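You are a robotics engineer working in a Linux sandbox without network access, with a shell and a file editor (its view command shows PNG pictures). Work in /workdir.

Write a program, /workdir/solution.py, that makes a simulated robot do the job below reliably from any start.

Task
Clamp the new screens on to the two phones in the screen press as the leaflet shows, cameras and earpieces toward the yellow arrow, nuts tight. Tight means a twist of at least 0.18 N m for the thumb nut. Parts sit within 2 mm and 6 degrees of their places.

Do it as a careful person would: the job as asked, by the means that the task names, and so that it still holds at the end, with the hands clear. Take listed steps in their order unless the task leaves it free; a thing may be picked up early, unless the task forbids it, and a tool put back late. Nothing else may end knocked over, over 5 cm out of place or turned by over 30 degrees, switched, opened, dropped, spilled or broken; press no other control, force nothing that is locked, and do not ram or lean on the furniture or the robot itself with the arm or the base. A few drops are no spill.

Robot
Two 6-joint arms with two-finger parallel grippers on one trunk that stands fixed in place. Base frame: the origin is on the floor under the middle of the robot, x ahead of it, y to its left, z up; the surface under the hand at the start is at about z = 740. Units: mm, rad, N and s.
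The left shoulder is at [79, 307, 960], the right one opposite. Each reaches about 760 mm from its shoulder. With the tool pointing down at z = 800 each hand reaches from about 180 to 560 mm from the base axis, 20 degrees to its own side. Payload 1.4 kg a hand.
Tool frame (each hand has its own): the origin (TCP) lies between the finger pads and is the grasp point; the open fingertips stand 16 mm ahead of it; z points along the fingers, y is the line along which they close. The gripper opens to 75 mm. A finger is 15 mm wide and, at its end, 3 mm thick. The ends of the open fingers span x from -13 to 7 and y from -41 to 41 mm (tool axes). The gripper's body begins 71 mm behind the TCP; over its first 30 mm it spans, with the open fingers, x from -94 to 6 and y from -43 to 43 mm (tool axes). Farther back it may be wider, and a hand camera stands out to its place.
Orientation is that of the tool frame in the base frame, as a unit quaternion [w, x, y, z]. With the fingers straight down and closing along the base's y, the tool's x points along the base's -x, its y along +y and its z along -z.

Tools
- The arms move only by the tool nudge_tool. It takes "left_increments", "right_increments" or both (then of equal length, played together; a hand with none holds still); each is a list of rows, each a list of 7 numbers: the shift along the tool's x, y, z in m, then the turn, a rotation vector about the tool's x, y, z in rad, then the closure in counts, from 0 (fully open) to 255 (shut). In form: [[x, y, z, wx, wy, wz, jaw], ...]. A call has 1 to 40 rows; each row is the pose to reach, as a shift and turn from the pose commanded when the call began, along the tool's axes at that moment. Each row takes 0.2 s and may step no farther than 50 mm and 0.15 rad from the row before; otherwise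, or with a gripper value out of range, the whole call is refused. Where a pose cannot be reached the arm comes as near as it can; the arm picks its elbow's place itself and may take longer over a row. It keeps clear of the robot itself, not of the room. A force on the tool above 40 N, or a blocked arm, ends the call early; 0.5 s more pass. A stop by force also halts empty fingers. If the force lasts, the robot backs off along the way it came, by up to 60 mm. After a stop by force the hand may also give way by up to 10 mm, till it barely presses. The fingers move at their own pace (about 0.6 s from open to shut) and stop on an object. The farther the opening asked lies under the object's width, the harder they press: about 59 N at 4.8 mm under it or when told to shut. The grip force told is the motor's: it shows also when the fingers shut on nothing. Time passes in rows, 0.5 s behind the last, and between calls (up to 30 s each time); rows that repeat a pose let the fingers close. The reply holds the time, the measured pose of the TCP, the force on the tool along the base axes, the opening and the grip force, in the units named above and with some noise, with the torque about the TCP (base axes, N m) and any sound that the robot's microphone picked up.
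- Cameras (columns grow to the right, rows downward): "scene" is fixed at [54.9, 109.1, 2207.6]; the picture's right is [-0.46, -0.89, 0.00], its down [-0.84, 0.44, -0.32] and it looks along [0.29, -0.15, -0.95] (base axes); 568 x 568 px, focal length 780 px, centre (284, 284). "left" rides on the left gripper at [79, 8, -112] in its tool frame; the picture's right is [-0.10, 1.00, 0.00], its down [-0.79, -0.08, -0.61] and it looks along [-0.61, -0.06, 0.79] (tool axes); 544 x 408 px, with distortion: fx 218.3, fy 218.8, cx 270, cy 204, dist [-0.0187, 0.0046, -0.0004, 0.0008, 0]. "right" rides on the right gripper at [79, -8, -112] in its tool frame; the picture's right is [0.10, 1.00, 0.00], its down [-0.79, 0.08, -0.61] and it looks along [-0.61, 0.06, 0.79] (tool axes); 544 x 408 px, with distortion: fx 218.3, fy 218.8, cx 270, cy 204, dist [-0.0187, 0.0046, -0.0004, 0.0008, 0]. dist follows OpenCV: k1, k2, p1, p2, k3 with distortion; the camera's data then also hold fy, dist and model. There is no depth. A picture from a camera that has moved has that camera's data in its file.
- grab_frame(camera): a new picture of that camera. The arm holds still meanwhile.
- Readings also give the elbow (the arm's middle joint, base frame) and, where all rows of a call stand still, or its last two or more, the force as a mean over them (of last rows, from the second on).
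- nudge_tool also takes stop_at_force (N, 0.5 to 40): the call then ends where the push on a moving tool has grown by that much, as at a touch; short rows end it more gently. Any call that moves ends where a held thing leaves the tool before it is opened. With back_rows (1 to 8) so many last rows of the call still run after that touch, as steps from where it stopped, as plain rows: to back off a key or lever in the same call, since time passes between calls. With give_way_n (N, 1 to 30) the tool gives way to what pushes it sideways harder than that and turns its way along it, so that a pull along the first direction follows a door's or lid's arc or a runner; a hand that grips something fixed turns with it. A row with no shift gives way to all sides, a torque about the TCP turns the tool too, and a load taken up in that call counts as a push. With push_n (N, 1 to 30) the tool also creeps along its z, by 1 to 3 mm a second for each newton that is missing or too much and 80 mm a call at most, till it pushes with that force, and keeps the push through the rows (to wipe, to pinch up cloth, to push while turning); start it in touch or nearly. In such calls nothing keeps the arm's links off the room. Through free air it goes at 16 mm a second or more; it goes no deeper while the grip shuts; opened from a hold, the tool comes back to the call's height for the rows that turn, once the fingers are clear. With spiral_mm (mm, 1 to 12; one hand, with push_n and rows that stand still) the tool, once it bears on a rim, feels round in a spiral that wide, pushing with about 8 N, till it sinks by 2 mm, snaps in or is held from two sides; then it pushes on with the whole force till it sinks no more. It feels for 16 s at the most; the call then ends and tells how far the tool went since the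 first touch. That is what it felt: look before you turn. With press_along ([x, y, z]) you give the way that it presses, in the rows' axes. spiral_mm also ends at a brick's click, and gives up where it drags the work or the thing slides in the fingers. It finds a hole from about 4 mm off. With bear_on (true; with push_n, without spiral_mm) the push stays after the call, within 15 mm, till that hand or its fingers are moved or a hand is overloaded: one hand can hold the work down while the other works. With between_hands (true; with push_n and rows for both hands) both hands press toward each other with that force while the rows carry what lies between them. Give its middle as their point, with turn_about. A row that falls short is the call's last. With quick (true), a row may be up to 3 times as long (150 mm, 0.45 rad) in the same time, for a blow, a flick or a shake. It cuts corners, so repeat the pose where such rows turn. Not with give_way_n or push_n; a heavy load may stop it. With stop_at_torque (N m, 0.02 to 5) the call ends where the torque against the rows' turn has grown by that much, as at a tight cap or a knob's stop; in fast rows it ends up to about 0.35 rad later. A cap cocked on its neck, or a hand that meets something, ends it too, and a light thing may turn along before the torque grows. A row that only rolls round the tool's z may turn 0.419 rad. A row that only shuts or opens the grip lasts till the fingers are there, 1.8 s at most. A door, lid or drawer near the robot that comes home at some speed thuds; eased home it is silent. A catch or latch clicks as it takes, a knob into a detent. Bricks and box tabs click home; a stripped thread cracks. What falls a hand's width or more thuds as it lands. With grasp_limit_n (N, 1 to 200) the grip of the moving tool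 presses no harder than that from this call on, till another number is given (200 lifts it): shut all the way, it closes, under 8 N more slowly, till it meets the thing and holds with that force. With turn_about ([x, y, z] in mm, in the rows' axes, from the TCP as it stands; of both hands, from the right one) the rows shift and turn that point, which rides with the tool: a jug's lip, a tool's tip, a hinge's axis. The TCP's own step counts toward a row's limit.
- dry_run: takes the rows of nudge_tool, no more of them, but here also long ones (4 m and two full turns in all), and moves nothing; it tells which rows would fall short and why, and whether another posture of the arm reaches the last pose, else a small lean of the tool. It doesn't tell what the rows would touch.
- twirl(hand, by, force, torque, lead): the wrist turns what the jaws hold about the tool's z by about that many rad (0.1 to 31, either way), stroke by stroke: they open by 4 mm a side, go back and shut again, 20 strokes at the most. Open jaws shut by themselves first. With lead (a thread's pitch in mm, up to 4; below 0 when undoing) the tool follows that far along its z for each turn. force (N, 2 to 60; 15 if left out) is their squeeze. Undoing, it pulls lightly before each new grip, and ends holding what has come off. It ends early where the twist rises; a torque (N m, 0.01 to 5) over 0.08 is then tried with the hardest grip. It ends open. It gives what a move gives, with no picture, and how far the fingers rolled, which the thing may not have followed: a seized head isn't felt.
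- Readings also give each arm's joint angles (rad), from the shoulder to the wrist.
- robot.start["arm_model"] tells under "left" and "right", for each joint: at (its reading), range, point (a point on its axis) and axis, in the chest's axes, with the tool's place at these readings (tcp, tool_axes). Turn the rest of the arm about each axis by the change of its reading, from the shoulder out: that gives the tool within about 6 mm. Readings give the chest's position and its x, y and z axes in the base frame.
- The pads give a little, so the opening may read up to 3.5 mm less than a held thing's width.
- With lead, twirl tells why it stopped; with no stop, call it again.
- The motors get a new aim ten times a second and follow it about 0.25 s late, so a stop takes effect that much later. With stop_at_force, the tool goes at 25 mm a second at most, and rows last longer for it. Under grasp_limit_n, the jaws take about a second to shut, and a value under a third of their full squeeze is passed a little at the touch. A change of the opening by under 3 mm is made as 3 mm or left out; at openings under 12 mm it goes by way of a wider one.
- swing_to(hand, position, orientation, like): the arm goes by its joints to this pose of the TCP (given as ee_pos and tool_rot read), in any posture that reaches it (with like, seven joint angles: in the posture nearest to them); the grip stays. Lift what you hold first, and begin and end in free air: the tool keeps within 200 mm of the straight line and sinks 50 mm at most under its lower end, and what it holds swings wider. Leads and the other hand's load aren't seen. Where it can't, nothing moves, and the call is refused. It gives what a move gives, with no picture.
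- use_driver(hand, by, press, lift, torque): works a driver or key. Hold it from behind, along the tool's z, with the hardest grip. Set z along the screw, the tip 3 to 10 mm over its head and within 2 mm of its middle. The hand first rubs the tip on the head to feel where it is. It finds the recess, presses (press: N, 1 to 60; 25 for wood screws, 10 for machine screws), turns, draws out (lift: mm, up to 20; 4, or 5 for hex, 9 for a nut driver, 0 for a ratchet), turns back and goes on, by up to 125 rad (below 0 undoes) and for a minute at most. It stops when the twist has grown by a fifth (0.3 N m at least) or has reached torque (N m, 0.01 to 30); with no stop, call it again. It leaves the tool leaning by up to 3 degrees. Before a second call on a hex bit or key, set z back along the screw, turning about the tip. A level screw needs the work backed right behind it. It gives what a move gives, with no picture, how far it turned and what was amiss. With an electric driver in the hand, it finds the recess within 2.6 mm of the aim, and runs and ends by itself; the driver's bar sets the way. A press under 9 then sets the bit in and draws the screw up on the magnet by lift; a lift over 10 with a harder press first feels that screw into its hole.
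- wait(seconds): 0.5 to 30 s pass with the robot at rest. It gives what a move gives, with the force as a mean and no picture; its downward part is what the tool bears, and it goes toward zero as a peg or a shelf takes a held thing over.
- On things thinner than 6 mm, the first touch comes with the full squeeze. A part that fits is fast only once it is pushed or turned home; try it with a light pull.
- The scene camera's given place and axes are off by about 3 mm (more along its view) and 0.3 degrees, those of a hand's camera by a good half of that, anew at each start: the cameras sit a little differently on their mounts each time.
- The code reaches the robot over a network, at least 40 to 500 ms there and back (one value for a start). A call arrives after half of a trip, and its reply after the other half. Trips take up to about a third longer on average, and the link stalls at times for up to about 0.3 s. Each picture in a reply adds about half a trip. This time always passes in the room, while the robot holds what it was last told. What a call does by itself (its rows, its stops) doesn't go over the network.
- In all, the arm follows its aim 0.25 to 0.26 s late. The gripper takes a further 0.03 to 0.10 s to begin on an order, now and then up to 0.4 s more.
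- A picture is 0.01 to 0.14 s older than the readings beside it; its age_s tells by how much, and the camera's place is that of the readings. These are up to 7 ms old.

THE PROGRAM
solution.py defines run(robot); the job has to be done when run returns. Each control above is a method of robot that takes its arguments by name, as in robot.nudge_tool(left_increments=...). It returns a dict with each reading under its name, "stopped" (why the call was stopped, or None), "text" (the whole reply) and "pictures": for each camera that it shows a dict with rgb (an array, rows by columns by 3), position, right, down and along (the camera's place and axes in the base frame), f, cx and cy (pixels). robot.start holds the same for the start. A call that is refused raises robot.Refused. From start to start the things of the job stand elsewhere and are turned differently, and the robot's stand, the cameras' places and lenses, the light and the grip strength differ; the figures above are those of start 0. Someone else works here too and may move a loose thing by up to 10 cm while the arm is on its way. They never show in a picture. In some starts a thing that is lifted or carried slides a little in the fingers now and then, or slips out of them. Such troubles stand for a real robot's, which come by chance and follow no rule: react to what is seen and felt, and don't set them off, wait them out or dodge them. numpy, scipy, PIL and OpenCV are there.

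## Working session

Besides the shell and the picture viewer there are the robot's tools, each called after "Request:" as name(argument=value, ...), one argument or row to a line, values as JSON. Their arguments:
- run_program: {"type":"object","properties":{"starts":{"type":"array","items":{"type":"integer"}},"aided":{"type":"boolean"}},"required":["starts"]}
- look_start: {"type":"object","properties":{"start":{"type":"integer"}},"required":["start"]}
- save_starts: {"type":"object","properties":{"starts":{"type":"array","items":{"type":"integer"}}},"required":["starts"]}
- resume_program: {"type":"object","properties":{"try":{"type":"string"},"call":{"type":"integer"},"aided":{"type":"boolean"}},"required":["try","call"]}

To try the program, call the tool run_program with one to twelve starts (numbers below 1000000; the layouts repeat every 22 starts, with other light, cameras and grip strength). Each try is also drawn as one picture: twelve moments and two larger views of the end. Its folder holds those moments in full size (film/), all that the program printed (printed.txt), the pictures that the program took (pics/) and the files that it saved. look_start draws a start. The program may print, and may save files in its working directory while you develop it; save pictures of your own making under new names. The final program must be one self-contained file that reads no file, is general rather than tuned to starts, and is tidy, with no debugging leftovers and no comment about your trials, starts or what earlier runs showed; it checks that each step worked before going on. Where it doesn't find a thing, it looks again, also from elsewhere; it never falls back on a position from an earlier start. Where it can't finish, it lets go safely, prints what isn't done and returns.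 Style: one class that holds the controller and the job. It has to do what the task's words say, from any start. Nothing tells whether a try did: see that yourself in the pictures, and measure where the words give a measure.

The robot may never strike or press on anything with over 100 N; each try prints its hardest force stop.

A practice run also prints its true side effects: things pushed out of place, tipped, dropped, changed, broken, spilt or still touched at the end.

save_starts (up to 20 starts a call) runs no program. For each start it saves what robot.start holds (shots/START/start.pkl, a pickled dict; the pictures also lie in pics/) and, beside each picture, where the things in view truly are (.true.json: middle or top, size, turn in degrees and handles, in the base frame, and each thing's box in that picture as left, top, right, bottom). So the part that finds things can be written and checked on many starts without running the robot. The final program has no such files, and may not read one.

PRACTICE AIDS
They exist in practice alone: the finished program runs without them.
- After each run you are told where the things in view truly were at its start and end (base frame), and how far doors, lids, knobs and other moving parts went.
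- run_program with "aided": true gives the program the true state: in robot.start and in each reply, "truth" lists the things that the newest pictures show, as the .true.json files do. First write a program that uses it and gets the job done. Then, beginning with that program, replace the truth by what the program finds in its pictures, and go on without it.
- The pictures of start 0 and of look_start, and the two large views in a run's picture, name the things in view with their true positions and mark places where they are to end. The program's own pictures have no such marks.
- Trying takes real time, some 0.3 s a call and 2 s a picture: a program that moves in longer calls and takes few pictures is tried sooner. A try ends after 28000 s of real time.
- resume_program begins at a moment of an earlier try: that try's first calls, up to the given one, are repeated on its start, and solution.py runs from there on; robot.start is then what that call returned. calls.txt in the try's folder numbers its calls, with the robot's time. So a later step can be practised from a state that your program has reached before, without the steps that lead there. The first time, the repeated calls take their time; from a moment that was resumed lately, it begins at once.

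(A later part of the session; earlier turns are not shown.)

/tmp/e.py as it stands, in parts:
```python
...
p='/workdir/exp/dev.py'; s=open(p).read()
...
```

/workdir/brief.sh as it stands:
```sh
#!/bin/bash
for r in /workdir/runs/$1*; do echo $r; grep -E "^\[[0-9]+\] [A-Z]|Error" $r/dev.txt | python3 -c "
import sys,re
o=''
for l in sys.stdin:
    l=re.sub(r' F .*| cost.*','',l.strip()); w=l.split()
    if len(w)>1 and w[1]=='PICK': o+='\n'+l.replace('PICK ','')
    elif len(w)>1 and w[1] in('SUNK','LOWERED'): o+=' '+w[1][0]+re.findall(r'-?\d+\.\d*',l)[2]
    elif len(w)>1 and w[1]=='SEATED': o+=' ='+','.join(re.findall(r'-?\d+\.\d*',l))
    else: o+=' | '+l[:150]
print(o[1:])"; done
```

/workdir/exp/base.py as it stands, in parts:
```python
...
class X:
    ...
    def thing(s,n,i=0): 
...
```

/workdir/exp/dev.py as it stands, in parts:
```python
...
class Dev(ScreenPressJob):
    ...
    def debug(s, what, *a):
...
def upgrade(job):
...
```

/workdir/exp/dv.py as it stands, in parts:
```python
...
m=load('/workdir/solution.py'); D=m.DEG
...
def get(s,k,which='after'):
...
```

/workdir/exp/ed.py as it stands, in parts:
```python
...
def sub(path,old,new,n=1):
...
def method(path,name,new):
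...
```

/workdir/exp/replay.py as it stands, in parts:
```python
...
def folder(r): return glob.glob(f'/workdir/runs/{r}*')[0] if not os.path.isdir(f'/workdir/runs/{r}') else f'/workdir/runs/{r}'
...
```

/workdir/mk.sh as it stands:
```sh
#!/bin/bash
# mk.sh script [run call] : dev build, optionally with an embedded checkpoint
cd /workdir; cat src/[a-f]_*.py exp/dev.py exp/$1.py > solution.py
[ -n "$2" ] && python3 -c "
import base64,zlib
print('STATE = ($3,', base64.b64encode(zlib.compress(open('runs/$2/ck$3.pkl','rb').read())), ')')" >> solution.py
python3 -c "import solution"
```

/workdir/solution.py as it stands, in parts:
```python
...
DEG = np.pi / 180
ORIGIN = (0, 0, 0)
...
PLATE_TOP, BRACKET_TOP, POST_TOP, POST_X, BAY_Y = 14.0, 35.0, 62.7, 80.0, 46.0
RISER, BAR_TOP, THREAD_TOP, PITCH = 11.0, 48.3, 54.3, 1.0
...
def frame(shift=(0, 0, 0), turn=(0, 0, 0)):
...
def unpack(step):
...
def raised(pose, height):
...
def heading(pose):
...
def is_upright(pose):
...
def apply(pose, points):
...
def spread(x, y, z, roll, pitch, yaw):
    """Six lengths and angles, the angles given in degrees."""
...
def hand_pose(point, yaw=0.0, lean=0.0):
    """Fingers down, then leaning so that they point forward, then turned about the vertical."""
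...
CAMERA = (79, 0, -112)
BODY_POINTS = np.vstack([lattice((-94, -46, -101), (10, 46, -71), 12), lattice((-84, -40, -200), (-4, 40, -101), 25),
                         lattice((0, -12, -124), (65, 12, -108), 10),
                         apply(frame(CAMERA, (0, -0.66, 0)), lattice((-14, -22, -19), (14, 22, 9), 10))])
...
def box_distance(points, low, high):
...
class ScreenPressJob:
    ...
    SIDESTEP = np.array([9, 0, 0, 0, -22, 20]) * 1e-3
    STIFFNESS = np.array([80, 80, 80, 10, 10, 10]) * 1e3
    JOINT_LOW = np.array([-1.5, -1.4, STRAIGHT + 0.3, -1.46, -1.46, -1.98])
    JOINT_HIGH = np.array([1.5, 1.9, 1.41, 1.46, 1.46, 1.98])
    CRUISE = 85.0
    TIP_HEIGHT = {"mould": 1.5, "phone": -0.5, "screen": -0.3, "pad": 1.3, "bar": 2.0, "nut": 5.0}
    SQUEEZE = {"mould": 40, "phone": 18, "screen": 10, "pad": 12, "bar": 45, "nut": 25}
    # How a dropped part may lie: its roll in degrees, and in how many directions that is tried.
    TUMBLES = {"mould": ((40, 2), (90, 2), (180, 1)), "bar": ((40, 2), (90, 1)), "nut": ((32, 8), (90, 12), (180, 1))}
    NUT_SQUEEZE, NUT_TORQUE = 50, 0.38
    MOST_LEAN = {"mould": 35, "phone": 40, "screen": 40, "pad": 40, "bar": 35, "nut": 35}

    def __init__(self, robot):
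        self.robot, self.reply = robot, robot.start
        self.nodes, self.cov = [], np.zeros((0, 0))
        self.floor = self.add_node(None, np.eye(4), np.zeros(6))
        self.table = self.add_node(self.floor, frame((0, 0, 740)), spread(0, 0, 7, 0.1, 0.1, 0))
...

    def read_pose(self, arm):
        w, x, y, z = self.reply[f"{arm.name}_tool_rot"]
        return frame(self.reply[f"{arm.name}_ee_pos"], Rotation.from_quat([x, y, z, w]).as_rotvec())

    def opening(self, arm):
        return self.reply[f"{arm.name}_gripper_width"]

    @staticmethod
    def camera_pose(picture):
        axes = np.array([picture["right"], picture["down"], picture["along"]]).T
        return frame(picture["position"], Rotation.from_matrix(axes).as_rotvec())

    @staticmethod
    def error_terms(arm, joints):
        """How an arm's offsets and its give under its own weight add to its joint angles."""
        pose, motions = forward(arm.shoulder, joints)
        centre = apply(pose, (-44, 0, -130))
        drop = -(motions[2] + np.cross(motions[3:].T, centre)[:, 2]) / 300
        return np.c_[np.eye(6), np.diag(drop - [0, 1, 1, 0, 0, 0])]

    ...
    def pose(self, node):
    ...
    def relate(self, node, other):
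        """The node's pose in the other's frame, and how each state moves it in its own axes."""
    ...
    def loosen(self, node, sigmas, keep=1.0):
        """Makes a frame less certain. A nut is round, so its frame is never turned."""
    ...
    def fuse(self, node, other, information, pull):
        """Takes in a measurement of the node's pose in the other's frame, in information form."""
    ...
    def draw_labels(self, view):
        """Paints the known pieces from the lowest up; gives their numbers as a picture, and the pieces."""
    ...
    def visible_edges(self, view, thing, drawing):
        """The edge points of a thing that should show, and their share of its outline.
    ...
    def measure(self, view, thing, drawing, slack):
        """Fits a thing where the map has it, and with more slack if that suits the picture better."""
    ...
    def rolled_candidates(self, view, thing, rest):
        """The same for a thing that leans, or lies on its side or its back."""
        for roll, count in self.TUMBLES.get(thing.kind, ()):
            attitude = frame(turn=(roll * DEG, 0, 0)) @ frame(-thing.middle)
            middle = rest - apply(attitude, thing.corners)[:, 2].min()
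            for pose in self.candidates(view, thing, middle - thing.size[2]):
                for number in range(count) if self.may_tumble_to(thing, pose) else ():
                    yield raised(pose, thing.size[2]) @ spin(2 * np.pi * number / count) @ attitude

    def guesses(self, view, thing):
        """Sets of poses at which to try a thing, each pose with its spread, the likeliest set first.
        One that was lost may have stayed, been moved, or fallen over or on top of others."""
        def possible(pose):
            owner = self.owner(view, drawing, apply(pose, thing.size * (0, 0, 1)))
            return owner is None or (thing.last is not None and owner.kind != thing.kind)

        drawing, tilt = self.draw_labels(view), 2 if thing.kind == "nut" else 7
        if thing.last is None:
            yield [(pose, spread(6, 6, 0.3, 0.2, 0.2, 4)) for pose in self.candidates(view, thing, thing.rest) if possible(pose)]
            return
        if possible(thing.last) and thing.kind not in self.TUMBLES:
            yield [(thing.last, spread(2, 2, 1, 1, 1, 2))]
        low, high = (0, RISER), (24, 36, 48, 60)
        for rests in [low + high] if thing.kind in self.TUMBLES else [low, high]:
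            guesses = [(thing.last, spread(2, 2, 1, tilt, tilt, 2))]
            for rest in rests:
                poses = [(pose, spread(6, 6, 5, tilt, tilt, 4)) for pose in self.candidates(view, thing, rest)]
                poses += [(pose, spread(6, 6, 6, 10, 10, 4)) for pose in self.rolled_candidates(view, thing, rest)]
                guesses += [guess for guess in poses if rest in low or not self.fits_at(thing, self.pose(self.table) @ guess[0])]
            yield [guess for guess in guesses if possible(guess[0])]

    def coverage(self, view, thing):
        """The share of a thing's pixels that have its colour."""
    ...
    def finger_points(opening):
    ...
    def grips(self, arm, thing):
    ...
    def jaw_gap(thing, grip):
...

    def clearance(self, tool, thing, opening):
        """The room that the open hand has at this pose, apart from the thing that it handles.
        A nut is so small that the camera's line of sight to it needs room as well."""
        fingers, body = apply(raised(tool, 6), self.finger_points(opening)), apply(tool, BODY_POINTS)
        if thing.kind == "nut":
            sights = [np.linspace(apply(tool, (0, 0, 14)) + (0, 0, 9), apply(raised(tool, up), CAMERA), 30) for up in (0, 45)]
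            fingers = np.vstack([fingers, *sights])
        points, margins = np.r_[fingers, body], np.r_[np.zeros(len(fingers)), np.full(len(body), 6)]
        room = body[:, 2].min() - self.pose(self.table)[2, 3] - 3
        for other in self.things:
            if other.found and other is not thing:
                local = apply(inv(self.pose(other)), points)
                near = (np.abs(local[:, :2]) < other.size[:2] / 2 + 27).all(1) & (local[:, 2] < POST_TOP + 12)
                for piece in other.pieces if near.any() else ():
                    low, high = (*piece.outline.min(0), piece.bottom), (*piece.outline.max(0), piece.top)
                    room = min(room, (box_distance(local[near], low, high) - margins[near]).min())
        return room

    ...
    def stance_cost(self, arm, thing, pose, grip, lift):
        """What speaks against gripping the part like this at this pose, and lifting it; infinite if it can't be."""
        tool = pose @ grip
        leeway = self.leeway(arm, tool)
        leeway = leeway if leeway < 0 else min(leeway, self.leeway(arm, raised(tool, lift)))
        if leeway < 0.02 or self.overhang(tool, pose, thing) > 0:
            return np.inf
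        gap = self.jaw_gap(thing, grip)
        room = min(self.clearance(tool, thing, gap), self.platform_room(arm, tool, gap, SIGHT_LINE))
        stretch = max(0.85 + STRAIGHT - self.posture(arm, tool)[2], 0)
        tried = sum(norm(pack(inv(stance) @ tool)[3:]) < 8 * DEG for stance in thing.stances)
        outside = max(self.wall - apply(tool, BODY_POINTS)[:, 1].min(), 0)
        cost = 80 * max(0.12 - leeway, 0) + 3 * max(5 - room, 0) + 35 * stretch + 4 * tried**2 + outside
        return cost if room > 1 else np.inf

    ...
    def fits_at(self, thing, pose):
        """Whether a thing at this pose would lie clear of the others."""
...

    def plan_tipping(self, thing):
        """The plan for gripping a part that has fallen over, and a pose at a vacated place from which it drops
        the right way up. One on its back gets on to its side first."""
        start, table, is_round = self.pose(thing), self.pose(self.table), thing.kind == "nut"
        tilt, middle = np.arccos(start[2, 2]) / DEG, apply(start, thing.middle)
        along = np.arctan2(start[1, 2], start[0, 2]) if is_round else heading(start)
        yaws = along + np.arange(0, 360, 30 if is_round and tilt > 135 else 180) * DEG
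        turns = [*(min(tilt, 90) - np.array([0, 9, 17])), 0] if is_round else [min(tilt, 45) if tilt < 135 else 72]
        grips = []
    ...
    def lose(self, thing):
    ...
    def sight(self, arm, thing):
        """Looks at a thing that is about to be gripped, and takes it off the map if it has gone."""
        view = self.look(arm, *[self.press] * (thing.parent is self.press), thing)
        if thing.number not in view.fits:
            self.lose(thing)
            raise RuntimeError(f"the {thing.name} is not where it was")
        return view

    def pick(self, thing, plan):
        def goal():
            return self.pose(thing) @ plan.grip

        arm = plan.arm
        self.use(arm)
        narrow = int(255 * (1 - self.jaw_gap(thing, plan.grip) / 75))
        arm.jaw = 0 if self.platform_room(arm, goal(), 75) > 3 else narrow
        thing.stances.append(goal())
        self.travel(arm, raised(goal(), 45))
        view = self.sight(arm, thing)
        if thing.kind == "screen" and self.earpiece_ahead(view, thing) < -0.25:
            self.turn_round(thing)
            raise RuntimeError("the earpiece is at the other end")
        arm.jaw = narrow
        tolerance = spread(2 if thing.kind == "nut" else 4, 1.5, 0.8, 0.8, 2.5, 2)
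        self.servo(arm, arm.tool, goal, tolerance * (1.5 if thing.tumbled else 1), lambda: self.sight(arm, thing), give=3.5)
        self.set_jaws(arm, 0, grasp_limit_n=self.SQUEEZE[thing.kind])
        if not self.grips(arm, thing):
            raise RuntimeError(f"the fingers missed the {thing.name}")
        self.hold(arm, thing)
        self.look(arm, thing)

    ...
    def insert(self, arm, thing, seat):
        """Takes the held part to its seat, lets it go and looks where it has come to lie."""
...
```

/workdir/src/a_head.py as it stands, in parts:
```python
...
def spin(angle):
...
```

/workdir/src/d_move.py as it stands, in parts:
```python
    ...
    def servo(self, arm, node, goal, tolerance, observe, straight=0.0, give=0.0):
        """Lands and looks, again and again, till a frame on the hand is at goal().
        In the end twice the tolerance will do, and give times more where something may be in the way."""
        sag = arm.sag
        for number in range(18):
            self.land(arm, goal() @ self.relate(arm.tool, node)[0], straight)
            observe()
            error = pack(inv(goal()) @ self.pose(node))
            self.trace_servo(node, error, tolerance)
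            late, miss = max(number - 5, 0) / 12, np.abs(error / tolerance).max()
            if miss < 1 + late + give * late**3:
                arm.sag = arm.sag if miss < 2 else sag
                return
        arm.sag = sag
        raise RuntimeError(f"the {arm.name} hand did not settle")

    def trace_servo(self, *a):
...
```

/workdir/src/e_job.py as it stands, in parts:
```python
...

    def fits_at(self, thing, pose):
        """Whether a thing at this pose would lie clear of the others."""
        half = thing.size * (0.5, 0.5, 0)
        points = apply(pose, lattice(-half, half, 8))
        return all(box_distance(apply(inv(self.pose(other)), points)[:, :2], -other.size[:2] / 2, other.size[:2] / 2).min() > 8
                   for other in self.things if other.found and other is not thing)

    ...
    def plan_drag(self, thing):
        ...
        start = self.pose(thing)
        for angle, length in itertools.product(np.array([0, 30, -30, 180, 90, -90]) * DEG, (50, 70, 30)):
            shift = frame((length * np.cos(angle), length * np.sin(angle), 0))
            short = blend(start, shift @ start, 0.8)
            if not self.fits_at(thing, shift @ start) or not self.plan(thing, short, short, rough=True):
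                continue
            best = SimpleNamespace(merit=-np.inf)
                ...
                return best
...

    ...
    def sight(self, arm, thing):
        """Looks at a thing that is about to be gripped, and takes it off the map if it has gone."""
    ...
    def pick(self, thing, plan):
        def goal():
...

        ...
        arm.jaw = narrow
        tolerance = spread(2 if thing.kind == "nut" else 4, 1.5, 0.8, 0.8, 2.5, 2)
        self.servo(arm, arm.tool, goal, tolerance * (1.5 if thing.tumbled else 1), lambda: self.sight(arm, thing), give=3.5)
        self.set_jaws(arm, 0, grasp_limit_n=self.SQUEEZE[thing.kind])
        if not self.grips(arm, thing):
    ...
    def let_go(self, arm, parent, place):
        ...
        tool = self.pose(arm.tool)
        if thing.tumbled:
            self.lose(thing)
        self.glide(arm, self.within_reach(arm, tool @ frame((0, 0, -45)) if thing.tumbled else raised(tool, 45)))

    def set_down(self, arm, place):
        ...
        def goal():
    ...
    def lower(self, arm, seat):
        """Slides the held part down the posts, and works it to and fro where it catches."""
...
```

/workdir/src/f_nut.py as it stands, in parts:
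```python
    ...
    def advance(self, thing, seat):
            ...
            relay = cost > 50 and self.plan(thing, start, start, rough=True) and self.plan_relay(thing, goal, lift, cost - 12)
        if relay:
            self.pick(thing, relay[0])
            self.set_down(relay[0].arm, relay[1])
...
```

View /workdir/v/a.png

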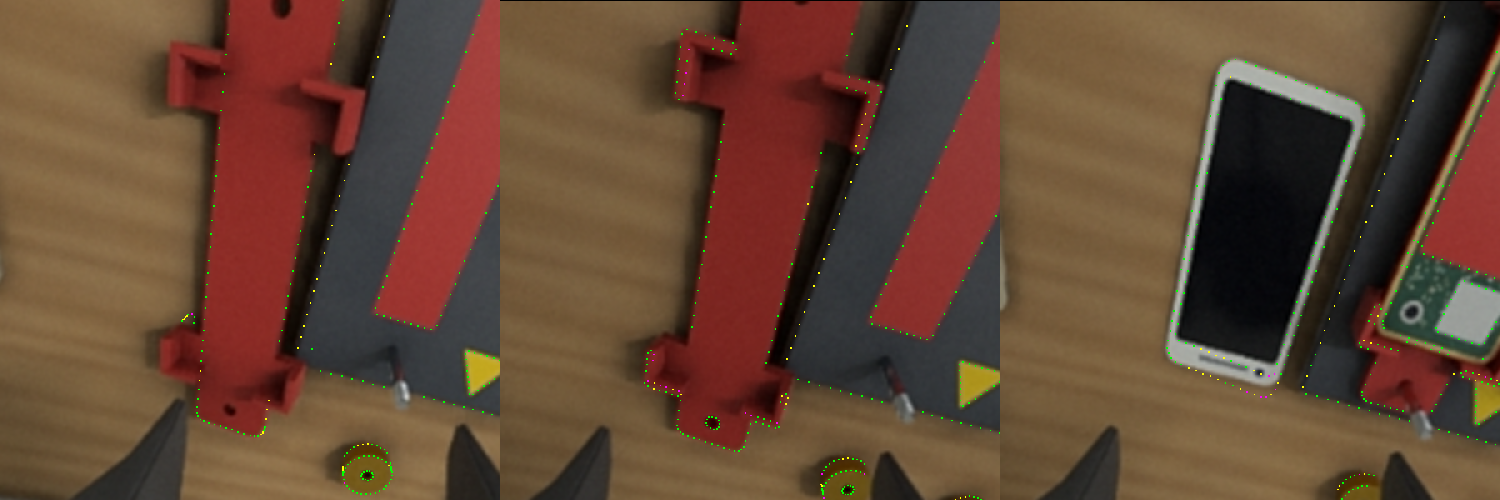

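```bash
cd /workdir && cp -r src src_035 && cp solution.py /tmp/sol035.py && python3 - <<'E'
import sys; sys.path.insert(0,'exp')
from ed import *
sub('b','''{"mould": ((40, 2), (90, 2), (180, 1)), "bar": ((40, 2), (90, 1)), "nut": ((32, 8), (90, 12), (180, 1))}''','''{"mould": ((15, 2), (40, 2), (90, 2), (180, 1)), "bar": ((20, 2), (45, 2), (90, 1)),
               "nut": ((32, 8), (90, 12), (180, 1))}''')
sub('c','''        if possible(thing.last) and thing.kind not in self.TUMBLES:''','''        if thing is self.black_screen and thing.last[2, 3] > PLATE_TOP:''')
sub('c','''    @staticmethod
    def may_tumble_to(thing, pose):
        """Only a nut rolls far from where it was lost."""
        return thing.kind == "nut" or norm((pose - thing.last)[:2, 3]) < 110
''','''    def may_tumble_to(self, view, thing, pose):
        """Only a nut rolls far from where it was lost, and it takes a near view to tell it from other yellow things."""
        if thing.kind == "nut":
            return norm((self.relate(self.table, view.arm.camera)[0] @ pose)[:3, 3]) < 420
        return norm((pose - thing.last)[:2, 3]) < 110
''')
sub('c','''if self.may_tumble_to(thing, pose) else''','''if self.may_tumble_to(view, thing, pose) else''')
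method('c','search','''    def credit(self, view, thing, fit):
        """How far a fit that a search has ended in may be believed; zero if not at all."""
        least = {"bar": 0.85, "nut": 0.76}.get(thing.kind, 0.66)
        if fit.share < 0.5 or fit.quality < (least if fit.share > 0.72 else 0.9) or fit.strain > 30:
            return 0
        credit = fit.quality - fit.strain / 200
        if thing.last is not None:
            credit -= norm((thing.local - thing.last)[:2, 3]) / 3000
        if not thing.tumbled:
            return credit
        if fit.quality < 0.8 or not self.may_tumble_to(view, thing, thing.local) or self.coverage(view, thing) < 0.72:
            return 0
        return credit - (0.14 if thing.kind == "mould" and thing.local[2, 2] < -0.5 else 0.06)

    def search(self, view, thing):
        """Seeks a thing anywhere in a view, and puts it on the map if its outline fits."""
        def suppose(pose, sigmas):
            thing.parent, thing.local, thing.found = self.table, pose, True
            self.loosen(thing, sigmas, keep=0)

        level = np.cos((14 if thing.kind == "nut" else 22) * DEG)
        for guesses in self.guesses(view, thing):
            best = (0, None, None, None)
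            for guess in guesses:
                suppose(*guess)
                fit = self.measure(view, thing, self.draw_labels(view), np.zeros(6))
                if fit:
                    thing.local = thing.local @ unpack(fit.step)
                    thing.tumbled = thing.kind in self.TUMBLES and thing.local[2, 2] < level
                    best = max(best, (self.credit(view, thing, fit), fit, guess, thing.tumbled), key=lambda trial: trial[0])
                self.debug("candidate", thing, guess[0], fit)
            _, fit, guess, thing.tumbled = best
            thing.found = False
            if fit:
                suppose(*guess)
                self.loosen(thing, spread(150, 150, 0, 0, 0, 40) * is_upright(thing.local))
                self.fuse(thing, view.arm.camera, fit.information, fit.pull)
                view.fits[thing.number], thing.known = fit, True
                return
''')
sub('c','''best = (0, None, None, None)''','''best = (0, None, None, False)''')
method('e','clearance','''    def room_at(self, points, thing, margins=0.0):
        """How far these points stay from all things but this one."""
        room, margins = 20.0, np.broadcast_to(margins, len(points))
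        for other in self.things:
            if other.found and other is not thing:
                local = apply(inv(self.pose(other)), points)
                near = (np.abs(local[:, :2]) < other.size[:2] / 2 + 27).all(1) & (local[:, 2] < POST_TOP + 12)
                for piece in other.pieces if near.any() else ():
                    low, high = (*piece.outline.min(0), piece.bottom), (*piece.outline.max(0), piece.top)
                    room = min(room, (box_distance(local[near], low, high) - margins[near]).min())
        return room

    def clearance(self, tool, thing, opening):
        """The room that the open hand has at this pose, apart from the thing that it handles."""
        fingers, body = apply(raised(tool, 6), self.finger_points(opening)), apply(tool, BODY_POINTS)
        room = self.room_at(np.r_[fingers, body], thing, np.r_[np.zeros(len(fingers)), np.full(len(body), 6)])
        return min(room, body[:, 2].min() - self.pose(self.table)[2, 3] - 3)

    def outlook(self, tool, thing):
        """The room around the camera's line of sight to a nut; other parts are too long to be hidden."""
        lines = [np.linspace(apply(tool, (0, 0, 14)) + (0, 0, 9), apply(raised(tool, up), CAMERA), 30) for up in (0, 45)]
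        return self.room_at(np.vstack(lines), thing) if thing.kind == "nut" else np.inf
''')
sub('e','''        stretch = max(0.85''','''        if room < 1:
            return np.inf
        outlook = self.outlook(tool, thing)
        cramp = 3 * max(5 - min(room, outlook), 0) + 200 * (outlook < 1)
        stretch = max(0.85''')
sub('e','''        cost = 80 * max(0.12 - leeway, 0) + 3 * max(5 - room, 0) + 35 * stretch + 4 * tried**2 + outside
        return cost if room > 1 else np.inf''','''        return 80 * max(0.12 - leeway, 0) + cramp + 35 * stretch + 4 * tried**2 + outside''')
method('e','plan_tipping','''    def odd_grips(self, thing, tilt):
        """The best ways to grip a fallen part about its middle. A nut may be taken from any side,
        but it keeps its attitude only if the fingers close square to its axis."""
        start, is_round = self.pose(thing), thing.kind == "nut"
        middle, ground = apply(start, thing.middle), apply(start, thing.corners)[:, 2].min()
        along = np.arctan2(start[1, 2], start[0, 2]) if is_round else heading(start)
        skews, banks = (range(0, 360, 15), range(-30, 31, 15)) if is_round else ((0, 180), (0,))
        plans = []
        for arm, skew, bank, lean in itertools.product(self.arms, skews, banks, range(-45, 55, 9)):
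            side = frame(middle, (0, 0, along + skew * DEG))
            tool = side @ frame(turn=(bank * DEG, 0, 0)) @ hand_pose(ORIGIN, 0, lean * DEG) @ frame((0, 0, -10))
            fingers = apply(tool, self.finger_points(self.jaw_gap(thing, inv(start) @ tool)))
            grip = inv(start) @ raised(tool, max(ground + 1 - fingers[:, 2].min(), 0))
            slant = abs(grip[2, 1]) * is_round
            cost = self.stance_cost(arm, thing, start, grip, 15) + (abs(lean - 4) + 2 * abs(bank)) / 3
            plans.append(SimpleNamespace(cost=cost + 100 * slant * np.sqrt(1.1 - slant**2), arm=arm, grip=grip,
                                         lean=lean * DEG, axis=side[:3, int(is_round)], square=slant < 0.3))
        return sorted(plans, key=lambda plan: plan.cost)[:60]

    def plan_tipping(self, thing):
        """The plan for gripping a fallen part, and a pose at a vacated place from which it drops the right way up.
        One on its back gets on to its side first, and one that is hard to get at may only be moved."""
        start, table, is_round = self.pose(thing), self.pose(self.table), thing.kind == "nut"
        tilt = np.arccos(min(start[2, 2], 1)) / DEG
        turns = np.maximum(min(tilt, 90) - np.array([0, 9, 17, 90]), 0) if is_round else [min(tilt, 45) if tilt < 135 else 72]
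        best = (np.inf, None, None)
        for turn, plan, way in itertools.product(turns, self.odd_grips(thing, tilt), (1, -1)):
            tipped = frame(turn=plan.axis * way * turn * DEG) @ frame(-apply(start, thing.middle)) @ start
            if tipped[2, 2] < start[2, 2] - 0.01 or (turn and not plan.square):
                continue
            lowest = apply(tipped, np.r_[thing.corners, apply(plan.grip, self.finger_points(25))])[:, 2].min()
            for spot, yaw in itertools.product(self.spots, np.arange(0, 360, 30) * DEG):
                place = frame(spot[:3, 3] - (0, 0, lowest), (0, 0, yaw)) @ tipped
                cost = plan.cost + 2 * (turns[0] - turn) + 10 * (1 + place[0, 2]) * is_round
                cost += abs(norm(place[:2, 3] - plan.arm.shoulder[:2]) - 400) / 10
                if cost < best[0] and spot[2, 3] < RISER / 2:
                    cost += self.stance_cost(plan.arm, thing, table @ place, plan.grip, 30)
                    if cost < best[0] and self.fits_at(thing, table @ place):
                        best = (cost, plan, place)
        if best[1] is None:
            self.lose(thing)
            raise RuntimeError(f"the {thing.name} has fallen where neither hand can get at it")
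        return best[1:]
''')
sub('e','''        if thing.number not in view.fits:
            self.lose(thing)''','''        hidden = thing.kind == "nut" and self.visible_edges(view, thing, self.draw_labels(view))[1] < 0.4
        if thing.number not in view.fits and not hidden:
            self.lose(thing)''')
sub('e','''        if not self.grips(arm, thing):
            raise RuntimeError(f"the fingers missed the {thing.name}")''','''        if not self.grips(arm, thing):
            self.lose(thing)
            raise RuntimeError(f"the fingers missed the {thing.name}")''')
E
cat exp/dv.py; sed -n 1,20p exp/dev.py | cut -c1-200; grep -n "def restore" -A12 exp/dev.py | cut -c1-200; ls runs/035_start80 | head -40 | tr '\n' ' '
```

```text
import sys; sys.path.insert(0,'/workdir/exp')
from replay import *
m=load('/workdir/solution.py'); D=m.DEG
_c={}
def items(s):
    if s not in _c: _c.clear(); _c[s]=pickle.load(open(f'/tmp/ds/{s}.pkl','rb'))
    return _c[s]
def get(s,k,which='after'):
    it=k if isinstance(k,dict) else [i for i in items(s) if i['k']==k][0]
    job=m.Dev.__new__(m.Dev); vars(job).update(pickle.loads(it[which])); pic=decode(it['pic'])
    m.upgrade(job); job.robot=m.SimpleNamespace(log=[],grab_frame=lambda **k:pic)
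    for n in job.nodes: vars(n).setdefault('kind',None)
    for a in job.arms:
        if not hasattr(a,'foot'): a.foot=a.tool.parent=job.add_node(None,m.frame(a.shoulder),np.zeros(6)); job.berth=5
    for t in job.things:
        for p in t.pieces: p.corners=np.array([(x,y,z) for x,y in p.outline for z in (p.bottom,p.top)])
    for t in job.nuts: t.pieces=m.nut_shape()
    for t in job.screens: t.pieces=m.screen_shape(t.name.split()[0])
    arm=[a for a in job.arms if a.name==it['arm']][0]; nj=job.note_joints; job.note_joints=lambda *a:None; view=job.take_view(arm); del job.note_joints
    first=[job.nodes[n] for n in it['first']]
    return job,view,[t for t in first if t.kind!='press'][0],first
def crop(job,view,t,sc=4,size=(150,110),gamma=.6,draw=True):
    M=job.relate(t,view.arm.camera)[0]; P=t.pieces[0].points; uv=m.project(view.picture,m.apply(M,P))
    im=(255*(view.picture['rgb']/255.)**gamma).astype(np.uint8); im=cv2.resize(im,None,fx=sc,fy=sc,interpolation=cv2.INTER_CUBIC)
    if draw:
        for col,Q in(((0,255,0),uv),((255,0,255),m.project(view.picture,m.apply(M,P*(1,1,0))))):
            for x,y in np.round((Q+.5)*sc-.5).astype(int): im[y:y+2,x:x+2]=col
    c=((uv.min(0)+uv.max(0))/2*sc).astype(int); w,h=np.array(size)*sc//2
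    return np.pad(im,((h,h),(w,w),(0,0)))[c[1]:c[1]+2*h,c[0]:c[0]+2*w]
def sheet(ims,n=3):
    ims=ims+[ims[0]*0]*(-len(ims)%n); cv2.imwrite('/workdir/v/a.png',np.vstack([np.hstack(ims[i:i+n]) for i in range(0,len(ims),n)])[...,::-1])

import pickle, time, traceback
np.set_printoptions(precision=1, suppress=True, linewidth=200)
def nice(x): return np.r_[x[:3], x[3:] / DEG]
T0, LIMIT = time.time(), 7000
class Recorder:
    def __init__(s, robot): s._r = robot; s.log = []; s.start = robot.start; s.Refused = robot.Refused
    def __getattr__(s, n):
        def f(**k):
            if time.time() - T0 > LIMIT: raise TimeoutError('dev limit')
            try: r = getattr(s._r, n)(**k)
            except s.Refused as e:
                s.log.append((n, k, str(e))); raise
            c = {a: b for a, b in r.items() if a not in ('pictures',)}
            c['pictures'] = {a: {**b, 'rgb': cv2.imencode('.png', np.asarray(b['rgb']))[1]} for a, b in r.get('pictures', {}).items()}
            s.log.append((n, k, c)); return r
        return f
class Dev(ScreenPressJob):
    lines = []
    def say(s, *a): s.lines.append(f'[{len(s.robot.log)}] ' + ' '.join(str(x) for x in a))
54:def restore(cls, rec):
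55-    import base64, zlib
56-    job = cls.__new__(cls); vars(job).update(pickle.loads(zlib.decompress(base64.b64decode(STATE[1])))); upgrade(job); job.robot = rec; BASE[0] = STATE[0]; return job
57-STATE = None
58-def devrun(robot, script):
59-    rec = Recorder(robot); job = restore(Dev, rec) if STATE else Dev(rec); t0 = time.time()
60-    try: script(job)
61-    except Exception: job.say(traceback.format_exc()); print(traceback.format_exc().splitlines()[-1])
62-    open('dev.txt', 'w').write('\n'.join(job.lines) + '\n')
63-    pickle.dump((robot.start, rec.log), open('log.pkl', 'wb')); print('calls', len(rec.log), 'real', round(time.time() - t0), 'cpu', round(time.process_time()))
64-def checkpoint(job):
65-    d = {k: v for k, v in vars(job).items() if k not in ('robot', 'view')}; d['reply'] = {k: v for k, v in job.reply.items() if k != 'pictures'}
66-    pickle.dump(d, open(f'ck{len(job.robot.log) + BASE[0]}.pkl', 'wb'))
calls.txt ck109.pkl ck132.pkl ck14.pkl ck161.pkl ck191.pkl ck230.pkl ck269.pkl ck308.pkl ck32.pkl ck347.pkl ck396.pkl ck436.pkl ck483.pkl ck497.pkl ck515.pkl ck535.pkl ck553.pkl ck56.pkl ck578.pkl ck609.pkl ck639.pkl ck661.pkl ck700.pkl ck719.pkl dev.txt film film.png log.pkl pics printed.txt solution.py 
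```

```bash
cd /workdir && python3 - <<'E'
import sys; sys.path.insert(0,'exp')
from ed import *
sub('f','''        if thing.tumbled:
            plan, relay = None, self.plan_tipping(thing)
        else:
''','''        plan = relay = None
        if not thing.tumbled:
''')
sub('f','''        if relay:
''','''        if thing.tumbled or (thing.kind == "nut" and not plan and not relay):
            thing.tumbled, relay = True, self.plan_tipping(thing)
        if relay:
''')
E
./mk.sh x5
cat > exp/nutcov.py <<'E'
"""nutcov.py RUN n: how many random resting places of a dropped nut near the press can be planned"""
from dv import *
import time,re
run=sys.argv[1]; N=int(sys.argv[2]); rng=np.random.default_rng(1)
ck=[int(re.match(r'\[(\d+)',l)[1]) for l in open(folder(run)+'/dev.txt') if 'PICK nut' in l][-2]
st=open(f'{folder(run)}/ck{ck}.pkl','rb').read(); out=[]; T=[]
while len(out)<N:
    job=m.Dev.__new__(m.Dev); vars(job).update(pickle.loads(st)); m.upgrade(job); job.robot=m.SimpleNamespace(log=[])
    t=[n for n in job.nuts if not n.done][0]; P=job.relate(job.press,job.table)[0]
    roll=rng.choice([0,0,32,90,90,180]); x,y=rng.uniform(-130,160),rng.uniform(-120,120)
    if rng.random()<.5: x=rng.uniform(70,150)
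    A=m.spin(rng.uniform(0,6.3))@m.frame(turn=(roll*D,0,0))@m.frame(-t.middle); low=m.apply(A,t.corners)[:,2].min()
    rest=14 if abs(x)<100 and abs(y)<90 else 0
    t.local=P@m.frame((x,y,rest-low+.2))@A; t.found=True; t.tumbled=roll>0
    if job.room_at(m.apply(job.pose(t),t.corners),t)<-.5 or (abs(abs(y)-46)<15 and abs(x)<92): continue
    t0=time.time(); S=job.pose(t); p=None if t.tumbled else job.plan(t,S,S,rough=True); r='P'
    if not p:
        try: p,pl=job.plan_tipping(t); r='T' if pl[2,2]>S[2,2]+.05 else 'M'
        except RuntimeError: r='-'
    if p and p.cost>200: r=r.lower()
    out.append((r,roll,round(x),round(y))); T.append(time.time()-t0)
print(run,{k:sum(o[0]==k for o in out) for k in 'PpTtMm-'},f'{np.mean(T):.1f}/{max(T):.0f}s',[o[1:] for o in out if o[0]=='-'])
E
(OMP_NUM_THREADS=1 python3 exp/nutcov.py 035_start80 50 & OMP_NUM_THREADS=1 python3 exp/nutcov.py 035_start87 50; wait); OMP_NUM_THREADS=1 python3 exp/nutcov.py 035_start35 30 & python3 exp/srch.py 035_start80 29 32 191 691 700 712 716 719 731; wait
```

```text
035_start87 {'P': 10, 'p': 1, 'T': 9, 't': 3, 'M': 17, 'm': 5, '-': 5} 3.1/9s [(np.int64(0), 114, 2), (np.int64(180), 131, 38), (np.int64(90), 132, 68), (np.int64(90), 153, 30), (np.int64(90), 149, 33)]
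035_start80 {'P': 14, 'p': 0, 'T': 16, 't': 0, 'M': 17, 'm': 3, '-': 0} 3.3/9s []
035_start35 {'P': 8, 'p': 0, 'T': 12, 't': 0, 'M': 10, 'm': 0, '-': 0} 3.9/11s []
29 red mould ([510.0, -252.0, 12.0], [-0.0, -0.3, 1.0]) 215 6s 0.94,0.58,0.9,0,14 0.88,0.52,0.9,1,169 0.66,0.37,0.5,12,89 0.53,0.32,0.6,1,33 0.44,0.30,0.5,9,153
32 red mould ([510.0, -252.0, 12.0], [-0.0, -0.2, 1.0]) 202 6s 0.96,0.56,0.9,3,14 0.92,0.51,0.9,6,166 0.58,0.30,0.6,5,94 0.54,0.31,0.6,3,33 0.50,0.25,0.5,7,157
191 white screen ([505.0, -262.0, 1.0], [0.0, -0.0, 1.0]) 5 0s 1.00,0.86,1.0,6,0
691 nut ([599.0, -102.0, 13.0], [1.0, -0.2, 0.0]) 140 3s 0.95,0.65,0.5,3,89 0.68,0.32,1.0,3,2 0.66,0.42,0.9,3,44 0.50,0.27,0.9,1,171 0.39,0.20,1.0,8,157
     right 18 250 [ 299.6 -134.9   14.1] [-0.7  0.7  0. ] [-0.4  0.  -0.9] 2s
700 nut ([598.0, -102.0, 14.0], [1.0, -0.2, -0.0]) 130 3s 0.86,0.55,0.7,0,90 0.64,0.33,0.9,3,25 0.60,0.28,1.0,3,1 0.57,0.29,0.9,1,170
     right 18 252 [ 299.7 -134.8   14.1] [-0.7  0.7 -0. ] [-0.4  0.  -0.9] 2s
712 nut False 19 1s 0.56,0.25,1.0,2,88 0.51,0.25,0.9,1,1 0.37,0.20,1.0,1,173
716 nut ([587.0, -97.0, 29.0], [-0.3, 0.9, 0.2]) 155 3s 0.88,0.61,0.7,5,89 0.75,0.34,0.8,1,173 0.74,0.38,0.6,1,32 0.66,0.35,0.6,8,20
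     right 27 299 [ 351.1 -108.    12.7] [-0.9 -0.3  0.2] [ 0.1  0.5 -0.9] 2s
719 nut ([597.0, -102.0, 15.0], [1.0, -0.2, 0.0]) 139 3s 0.91,0.58,0.7,7,89 0.65,0.31,1.0,3,1 0.63,0.35,0.9,2,23 0.54,0.27,1.0,4,170
     right 27 245 [364.9  73.3  13.4] [-0.7  0.7  0. ] [-0.3  0.3 -0.9] 2s
731 nut False 49 1s 0.70,0.33,1.0,5,75 0.65,0.38,1.0,0,0 0.38,0.13,1.0,1,35 0.36,0.21,1.0,8,169
```

```bash
cd /workdir && python3 - <<'E'
import sys; sys.path.insert(0,'exp')
from ed import *
sub('e','''        self.servo(arm, arm.tool, goal, tolerance * (1.5 if thing.tumbled else 1), lambda: self.sight(arm, thing), give=3.5)
''','''        cramped = self.clearance(goal(), thing, self.jaw_gap(thing, plan.grip)) < 8
        self.servo(arm, arm.tool, goal, tolerance, lambda: self.sight(arm, thing), PLATE_TOP * cramped, give=3.5)
''')
sub('e','''1.5, 0.8, 0.8, 2.5, 2)
''','''1.5, 0.8, 0.8, 2.5, 2) * (1.5 if thing.tumbled else 1)
''')
sub('d','''                return
        arm.sag = sag
''','''                return
            if number > 4 and norm(error[:3]) > 9:
                break
        arm.sag = sag
''')
sub('e','''    def fits_at(self, thing, pose):''','''    def fits_at(self, thing, pose, gap=8):''')
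sub('e','''other.size[:2] / 2).min() > 8''','''other.size[:2] / 2).min() > gap''')
sub('e','''        for angle, length in itertools.product(np.array([0, 30, -30, 180, 90, -90]) * DEG, (50, 70, 30)):''','''        for gap, angle, length in itertools.product((20, 8), np.array([0, 30, -30, 180, 90, -90]) * DEG, (50, 70, 30)):''')
sub('e','''self.fits_at(thing, shift @ start)''','''self.fits_at(thing, shift @ start, gap)''')
E
for p in 35:684 39:701; do s=${p%:*}; c=${p#*:}; awk -F'[][]' -v c=$c '$2>=c-3 && $2<=c+1' runs/035_start$s/dev.txt | cut -c1-150; done; cat exp/x5.py; ./drops.sh 035_start71 | cut -c1-300;  ./drops.sh 035_start78 | cut -c1-300
```

```text
[681]       drive r 3 want [-9 -7  8  1  2 98] miss [  4   3  -1  -4  -1 -45] sag [ 0  0  4 -6  2 -2]
[681] twist 0.27 26.0 51.1
[682]       drive r 3 want [ -9  -8  12  -1   1 100] miss [  3   3  -2  -4  -1 -45] sag [ 0  0  4 -6  2 -2]
[682] twist 0.31 26.0 51.4
[683]       drive r 3 want [ -8  -9  13  -1   1 100] miss [  3   1   2  -9   1 -54] sag [ 0  0  4 -6  2 -2]
[683] twist 0.42 26.2 50.6
[684] TROUBLE the right arm fell short
[685]       drive r 5 want [  0 -32 -70 102   0   0] miss [  1  29 -57  40  -2  -1] sag [ 0  0  4 -6  2 -2]
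[685] TURN [ 82. -45.] None
[685] TURN [-79. -45.] None
[698]       drive r 3 want [-1 -1 -3 22  5 95] miss [  0   1   3 -15  -6 -51] sag [-1  0  5 -4  6 -2]
[698] twist 0.37 26.2 51.8
[699]       drive r 3 want [ -1  -1  -3  26   4 111] miss [  1   1   3 -11  -7 -46] sag [-1  0  5 -4  6 -2]
[699] twist 0.38 26.2 52.2
[700]       drive r 3 want [ -1  -1  -3  21   6 107] miss [ -1   1   1 -13  -6 -52] sag [-1  0  5 -4  6 -2]
[700] twist 0.4 26.1 52.1
[701] TROUBLE the right arm fell short
[702]       drive r 5 want [ -1 -41 -62 103   0  -1] miss [  0   5 -30  38   1   1] sag [-1  0  5 -4  6 -2]
[702] TURN [-80.  46.] None
[702] TURN [-80. -46.] 0.6
def script(job): job.run()
def run(robot): devrun(robot, script)

## 35_start71
[91] blue phone left/40 | [117] !blue phone has shifted in the fingers | [123] !blue phone has shifted in the fingers L2.9 
[132] white screen right/5 L3 
[235] black screen right/5 | [291] !right unsettled | [333] !right unsettled | [373] !right unsettled | [373] !right unsettled | [373] DOWN [ 426 -454 16]
[380] black screen right/-5 | [386] DOWN [ 428 -457 11]

## 35_start78
[14] red mould right/5 | [17] !red mould gone
[20] red mould right/15 S-4.5 L34.8 L26.7 L0.2 
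[198] bar right/5 S-5.2 L10.6 L1.2 | [220] DRAG bar [ 194.1 -131.7 741.1] [50 0] | [227] !left arm fell short | [228] DRAG bar [ 193.9 -131.7 741.3] [50 0] | [236] !left arm fell short | [237] DRAG bar [ 193.9 -131.8 741.4] [50 0]
[261] bar right/5 | [262] !right arm fell short
[263] bar right/5 S-4.4 L11 L3.4 
```

```bash
cd /workdir && ./brief.sh 035_start71 | sed -n 5,11p | cut -c1-330; awk -F'[][]' '($2>=236 && $2<=275)' runs/035_start71/dev.txt | grep -v "cand\|drive" | cut -c1-170
```

```text
[91] blue phone left lean 40 | [117] HITCH the blue phone has shifted in the fingers | [123] HITCH the blue phone has shifted in the fingers L2.9 =-0.3,0.3,-0.,0.,0.1,0.1
[132] white screen right lean 5 L3. =0.,-0.8,-0.2,0.1,0.1,0.2
[159] black screen left lean 40 L3.3 =-3.4,0.2,2.2,-0.3,2.,-0.6
[186] black screen right lean 5 | [195] DOWN [ 428. -457.   11.]
[235] black screen right lean 5 | [291] HITCH the right hand did not settle | [333] HITCH the right hand did not settle | [373] HITCH the right hand did not settle | [373] TROUBLE the right hand did not settle | [373] DOWN [ 426. -454.   16.]
[380] black screen right lean -5 | [386] DOWN [ 428. -457.   11.]
[426] black screen right lean 15 L1.9 =0.6,-0.3,0.1,-0.1,-0.2,-0.5
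[237]       see blascr:0.95/9 pre:0.99/6 redmou:0.93/0 pad:1.00/0 whiscr:0.76/0 nut:0.98/0 
[237] earpiece [np.float32(1.6009605), np.float32(-0.34322694)]
[239]       see blascr:0.97/1 pad:1.00/0 redmou:0.74/0 whiscr:0.75/0 
[239]    servo tool [ 0.3  0.2 -0.3  0.3 -0.1  0.1] 0.3
[240]    jaws 0 55.7 9.5
[241]       see blascr:0.98/0 pad:1.00/0 redmou:0.79/0 whiscr:0.75/0 [ -0.8  -0.2  14.8   0.1 174.6   0.3]
[243]       see blascr:0.73/3M blumou:0.96/0 redmou:0.85/0 whiscr:1.00/0 nut:0.90/0 nut:0.98/0 [ -1.1  -0.2  16.6   0.7 172.9  -0.3]
[245]       see blumou:0.96/0 redmou:0.78/0 whiscr:0.97/0 pad:1.00/0 nut:0.96/0 nut:0.88/0 [ -1.1  -0.2  16.6   0.7 172.9  -0.3]
[245]    servo black screen [-3.   1.  -1.2 -0.3  0.5  0.2] 2.3
[247]       see blumou:0.97/0 redmou:0.78/0 whiscr:0.98/0 nut:0.96/0 nut:0.81/0 [ -1.1  -0.2  16.6   0.7 172.9  -0.3]
[247]    servo black screen [-2.6  0.1 -3.3  0.   0.5  0.3] 2.0
[249]       see blascr:0.71/0M blumou:0.98/0 redmou:0.74/0 whiscr:0.99/0 nut:0.98/0 nut:0.94/0 [ -1.5  -0.3  16.5   0.8 171.8  -0.1]
[249]    servo black screen [-1.8  0.4 -0.9 -0.5  1.6  0. ] 1.4
[251]       see blumou:0.99/0 redmou:0.74/0 whiscr:0.99/0 nut:0.91/0 nut:0.97/0 [ -1.5  -0.3  16.5   0.8 171.8  -0.1]
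[251]    servo black screen [-1.5 -0.3  0.1  0.2  0.3 -0.1] 1.1
[253]       see blascr:0.82/0 blumou:0.97/0 redmou:0.79/0 whiscr:0.97/0 nut:0.92/0 nut:0.95/0 nut:0.99/0 [ -1.5  -0.3  16.7   0.7 172.1  -0.1]
[253]    servo black screen [ 2.4  0.4  1.6  0.2 -0.7  0.1] 1.9
[255]       see blascr:0.74/0M blumou:0.97/0 redmou:0.77/0 whiscr:0.97/0 nut:0.94/0 nut:1.00/0 nut:0.98/0 [ -1.1  -0.4  16.4   0.8 173.2   0.4]
[255]    servo black screen [-0.9 -0.8 -0.7 -0.4 -1.3  0.2] 0.8
[257]       see blumou:0.99/0 redmou:0.78/0 whiscr:0.98/0 nut:0.96/0 nut:0.84/0 [ -1.1  -0.4  16.4   0.8 173.2   0.4]
[257]    servo black screen [-1.5 -0.4  1.7 -0.2  0.3  0.2] 2.5
[259]       see blumou:0.97/0 redmou:0.81/0 whiscr:0.94/0 nut:0.98/0 nut:0.88/0 [ -1.1  -0.4  16.4   0.8 173.2   0.4]
[259]    servo black screen [-1.4 -0.4  0.1 -0.2  0.2  0.1] 2.3
[261]       see blumou:0.98/0 redmou:0.76/0 whiscr:0.98/0 nut:0.96/0 nut:0.96/0 [ -1.1  -0.4  16.4   0.8 173.2   0.4]
[261]    servo black screen [-1.5 -0.  -0.7 -0.   0.5  0. ] 2.4
[263]       see blumou:0.97/0 redmou:0.78/0 whiscr:0.96/0 nut:0.95/0 nut:0.93/0 [ -1.1  -0.4  16.4   0.8 173.2   0.4]
[263]    servo black screen [-1.4  0.  -1.  -0.4  0.3 -0. ] 2.4
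[265]       see blumou:0.98/0 redmou:0.76/0 whiscr:0.96/0 nut:0.96/0 nut:0.92/0 [ -1.1  -0.4  16.4   0.8 173.2   0.4]
[265]    servo black screen [-1.4 -0.  -1.1 -0.2  0.2  0.1] 2.3
[267]       see blumou:0.99/0 redmou:0.71/0 whiscr:0.98/0 nut:0.94/0 nut:0.96/0 [ -1.1  -0.4  16.4   0.8 173.2   0.4]
[267]    servo black screen [-1.3 -0.1 -1.   0.1  0.3 -0.2] 2.2
[269]       see blascr:0.72/0M blumou:0.97/0 redmou:0.74/0 whiscr:0.98/0 nut:0.99/0 nut:0.91/0 [ -1.6  -0.3  15.6   0.8 171.2   0.4]
[269]    servo black screen [-1.3 -0.4 -0.2  0.   2.4  0.1] 2.1
[271]       see blascr:0.76/0 blumou:0.83/0 redmou:0.78/0 whiscr:0.97/0 nut:0.93/0 nut:0.80/0 [ -1.8  -0.2  15.4   0.8 170.5   0.1]
[271]    servo black screen [-1.4 -0.3  0.9  0.2  1.   0. ] 2.3
[273]       see blascr:0.70/0M blumou:0.82/0 redmou:0.79/0 whiscr:0.95/0 nut:0.88/0 nut:0.81/0 [ -2.4  -0.1  15.2   0.7 168.5   0.1]
[273]    servo black screen [-1.3 -0.5 -0.2  0.   2.2 -0. ] 2.1
[275]       see blascr:0.76/0M blumou:0.96/0 redmou:0.79/0 whiscr:0.96/0 nut:0.88/0 nut:0.96/0 nut:0.89/0 [ -2.9  -0.1  14.9   0.8 166.5  -0.1]
[275]    servo black screen [-1.2 -0.6 -0.4 -0.   2.4 -0. ] 2.0
```

```bash
cd /workdir && python3 exp/ov.py 035_start71:241,243,263,289
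```

```text
(no output)
```

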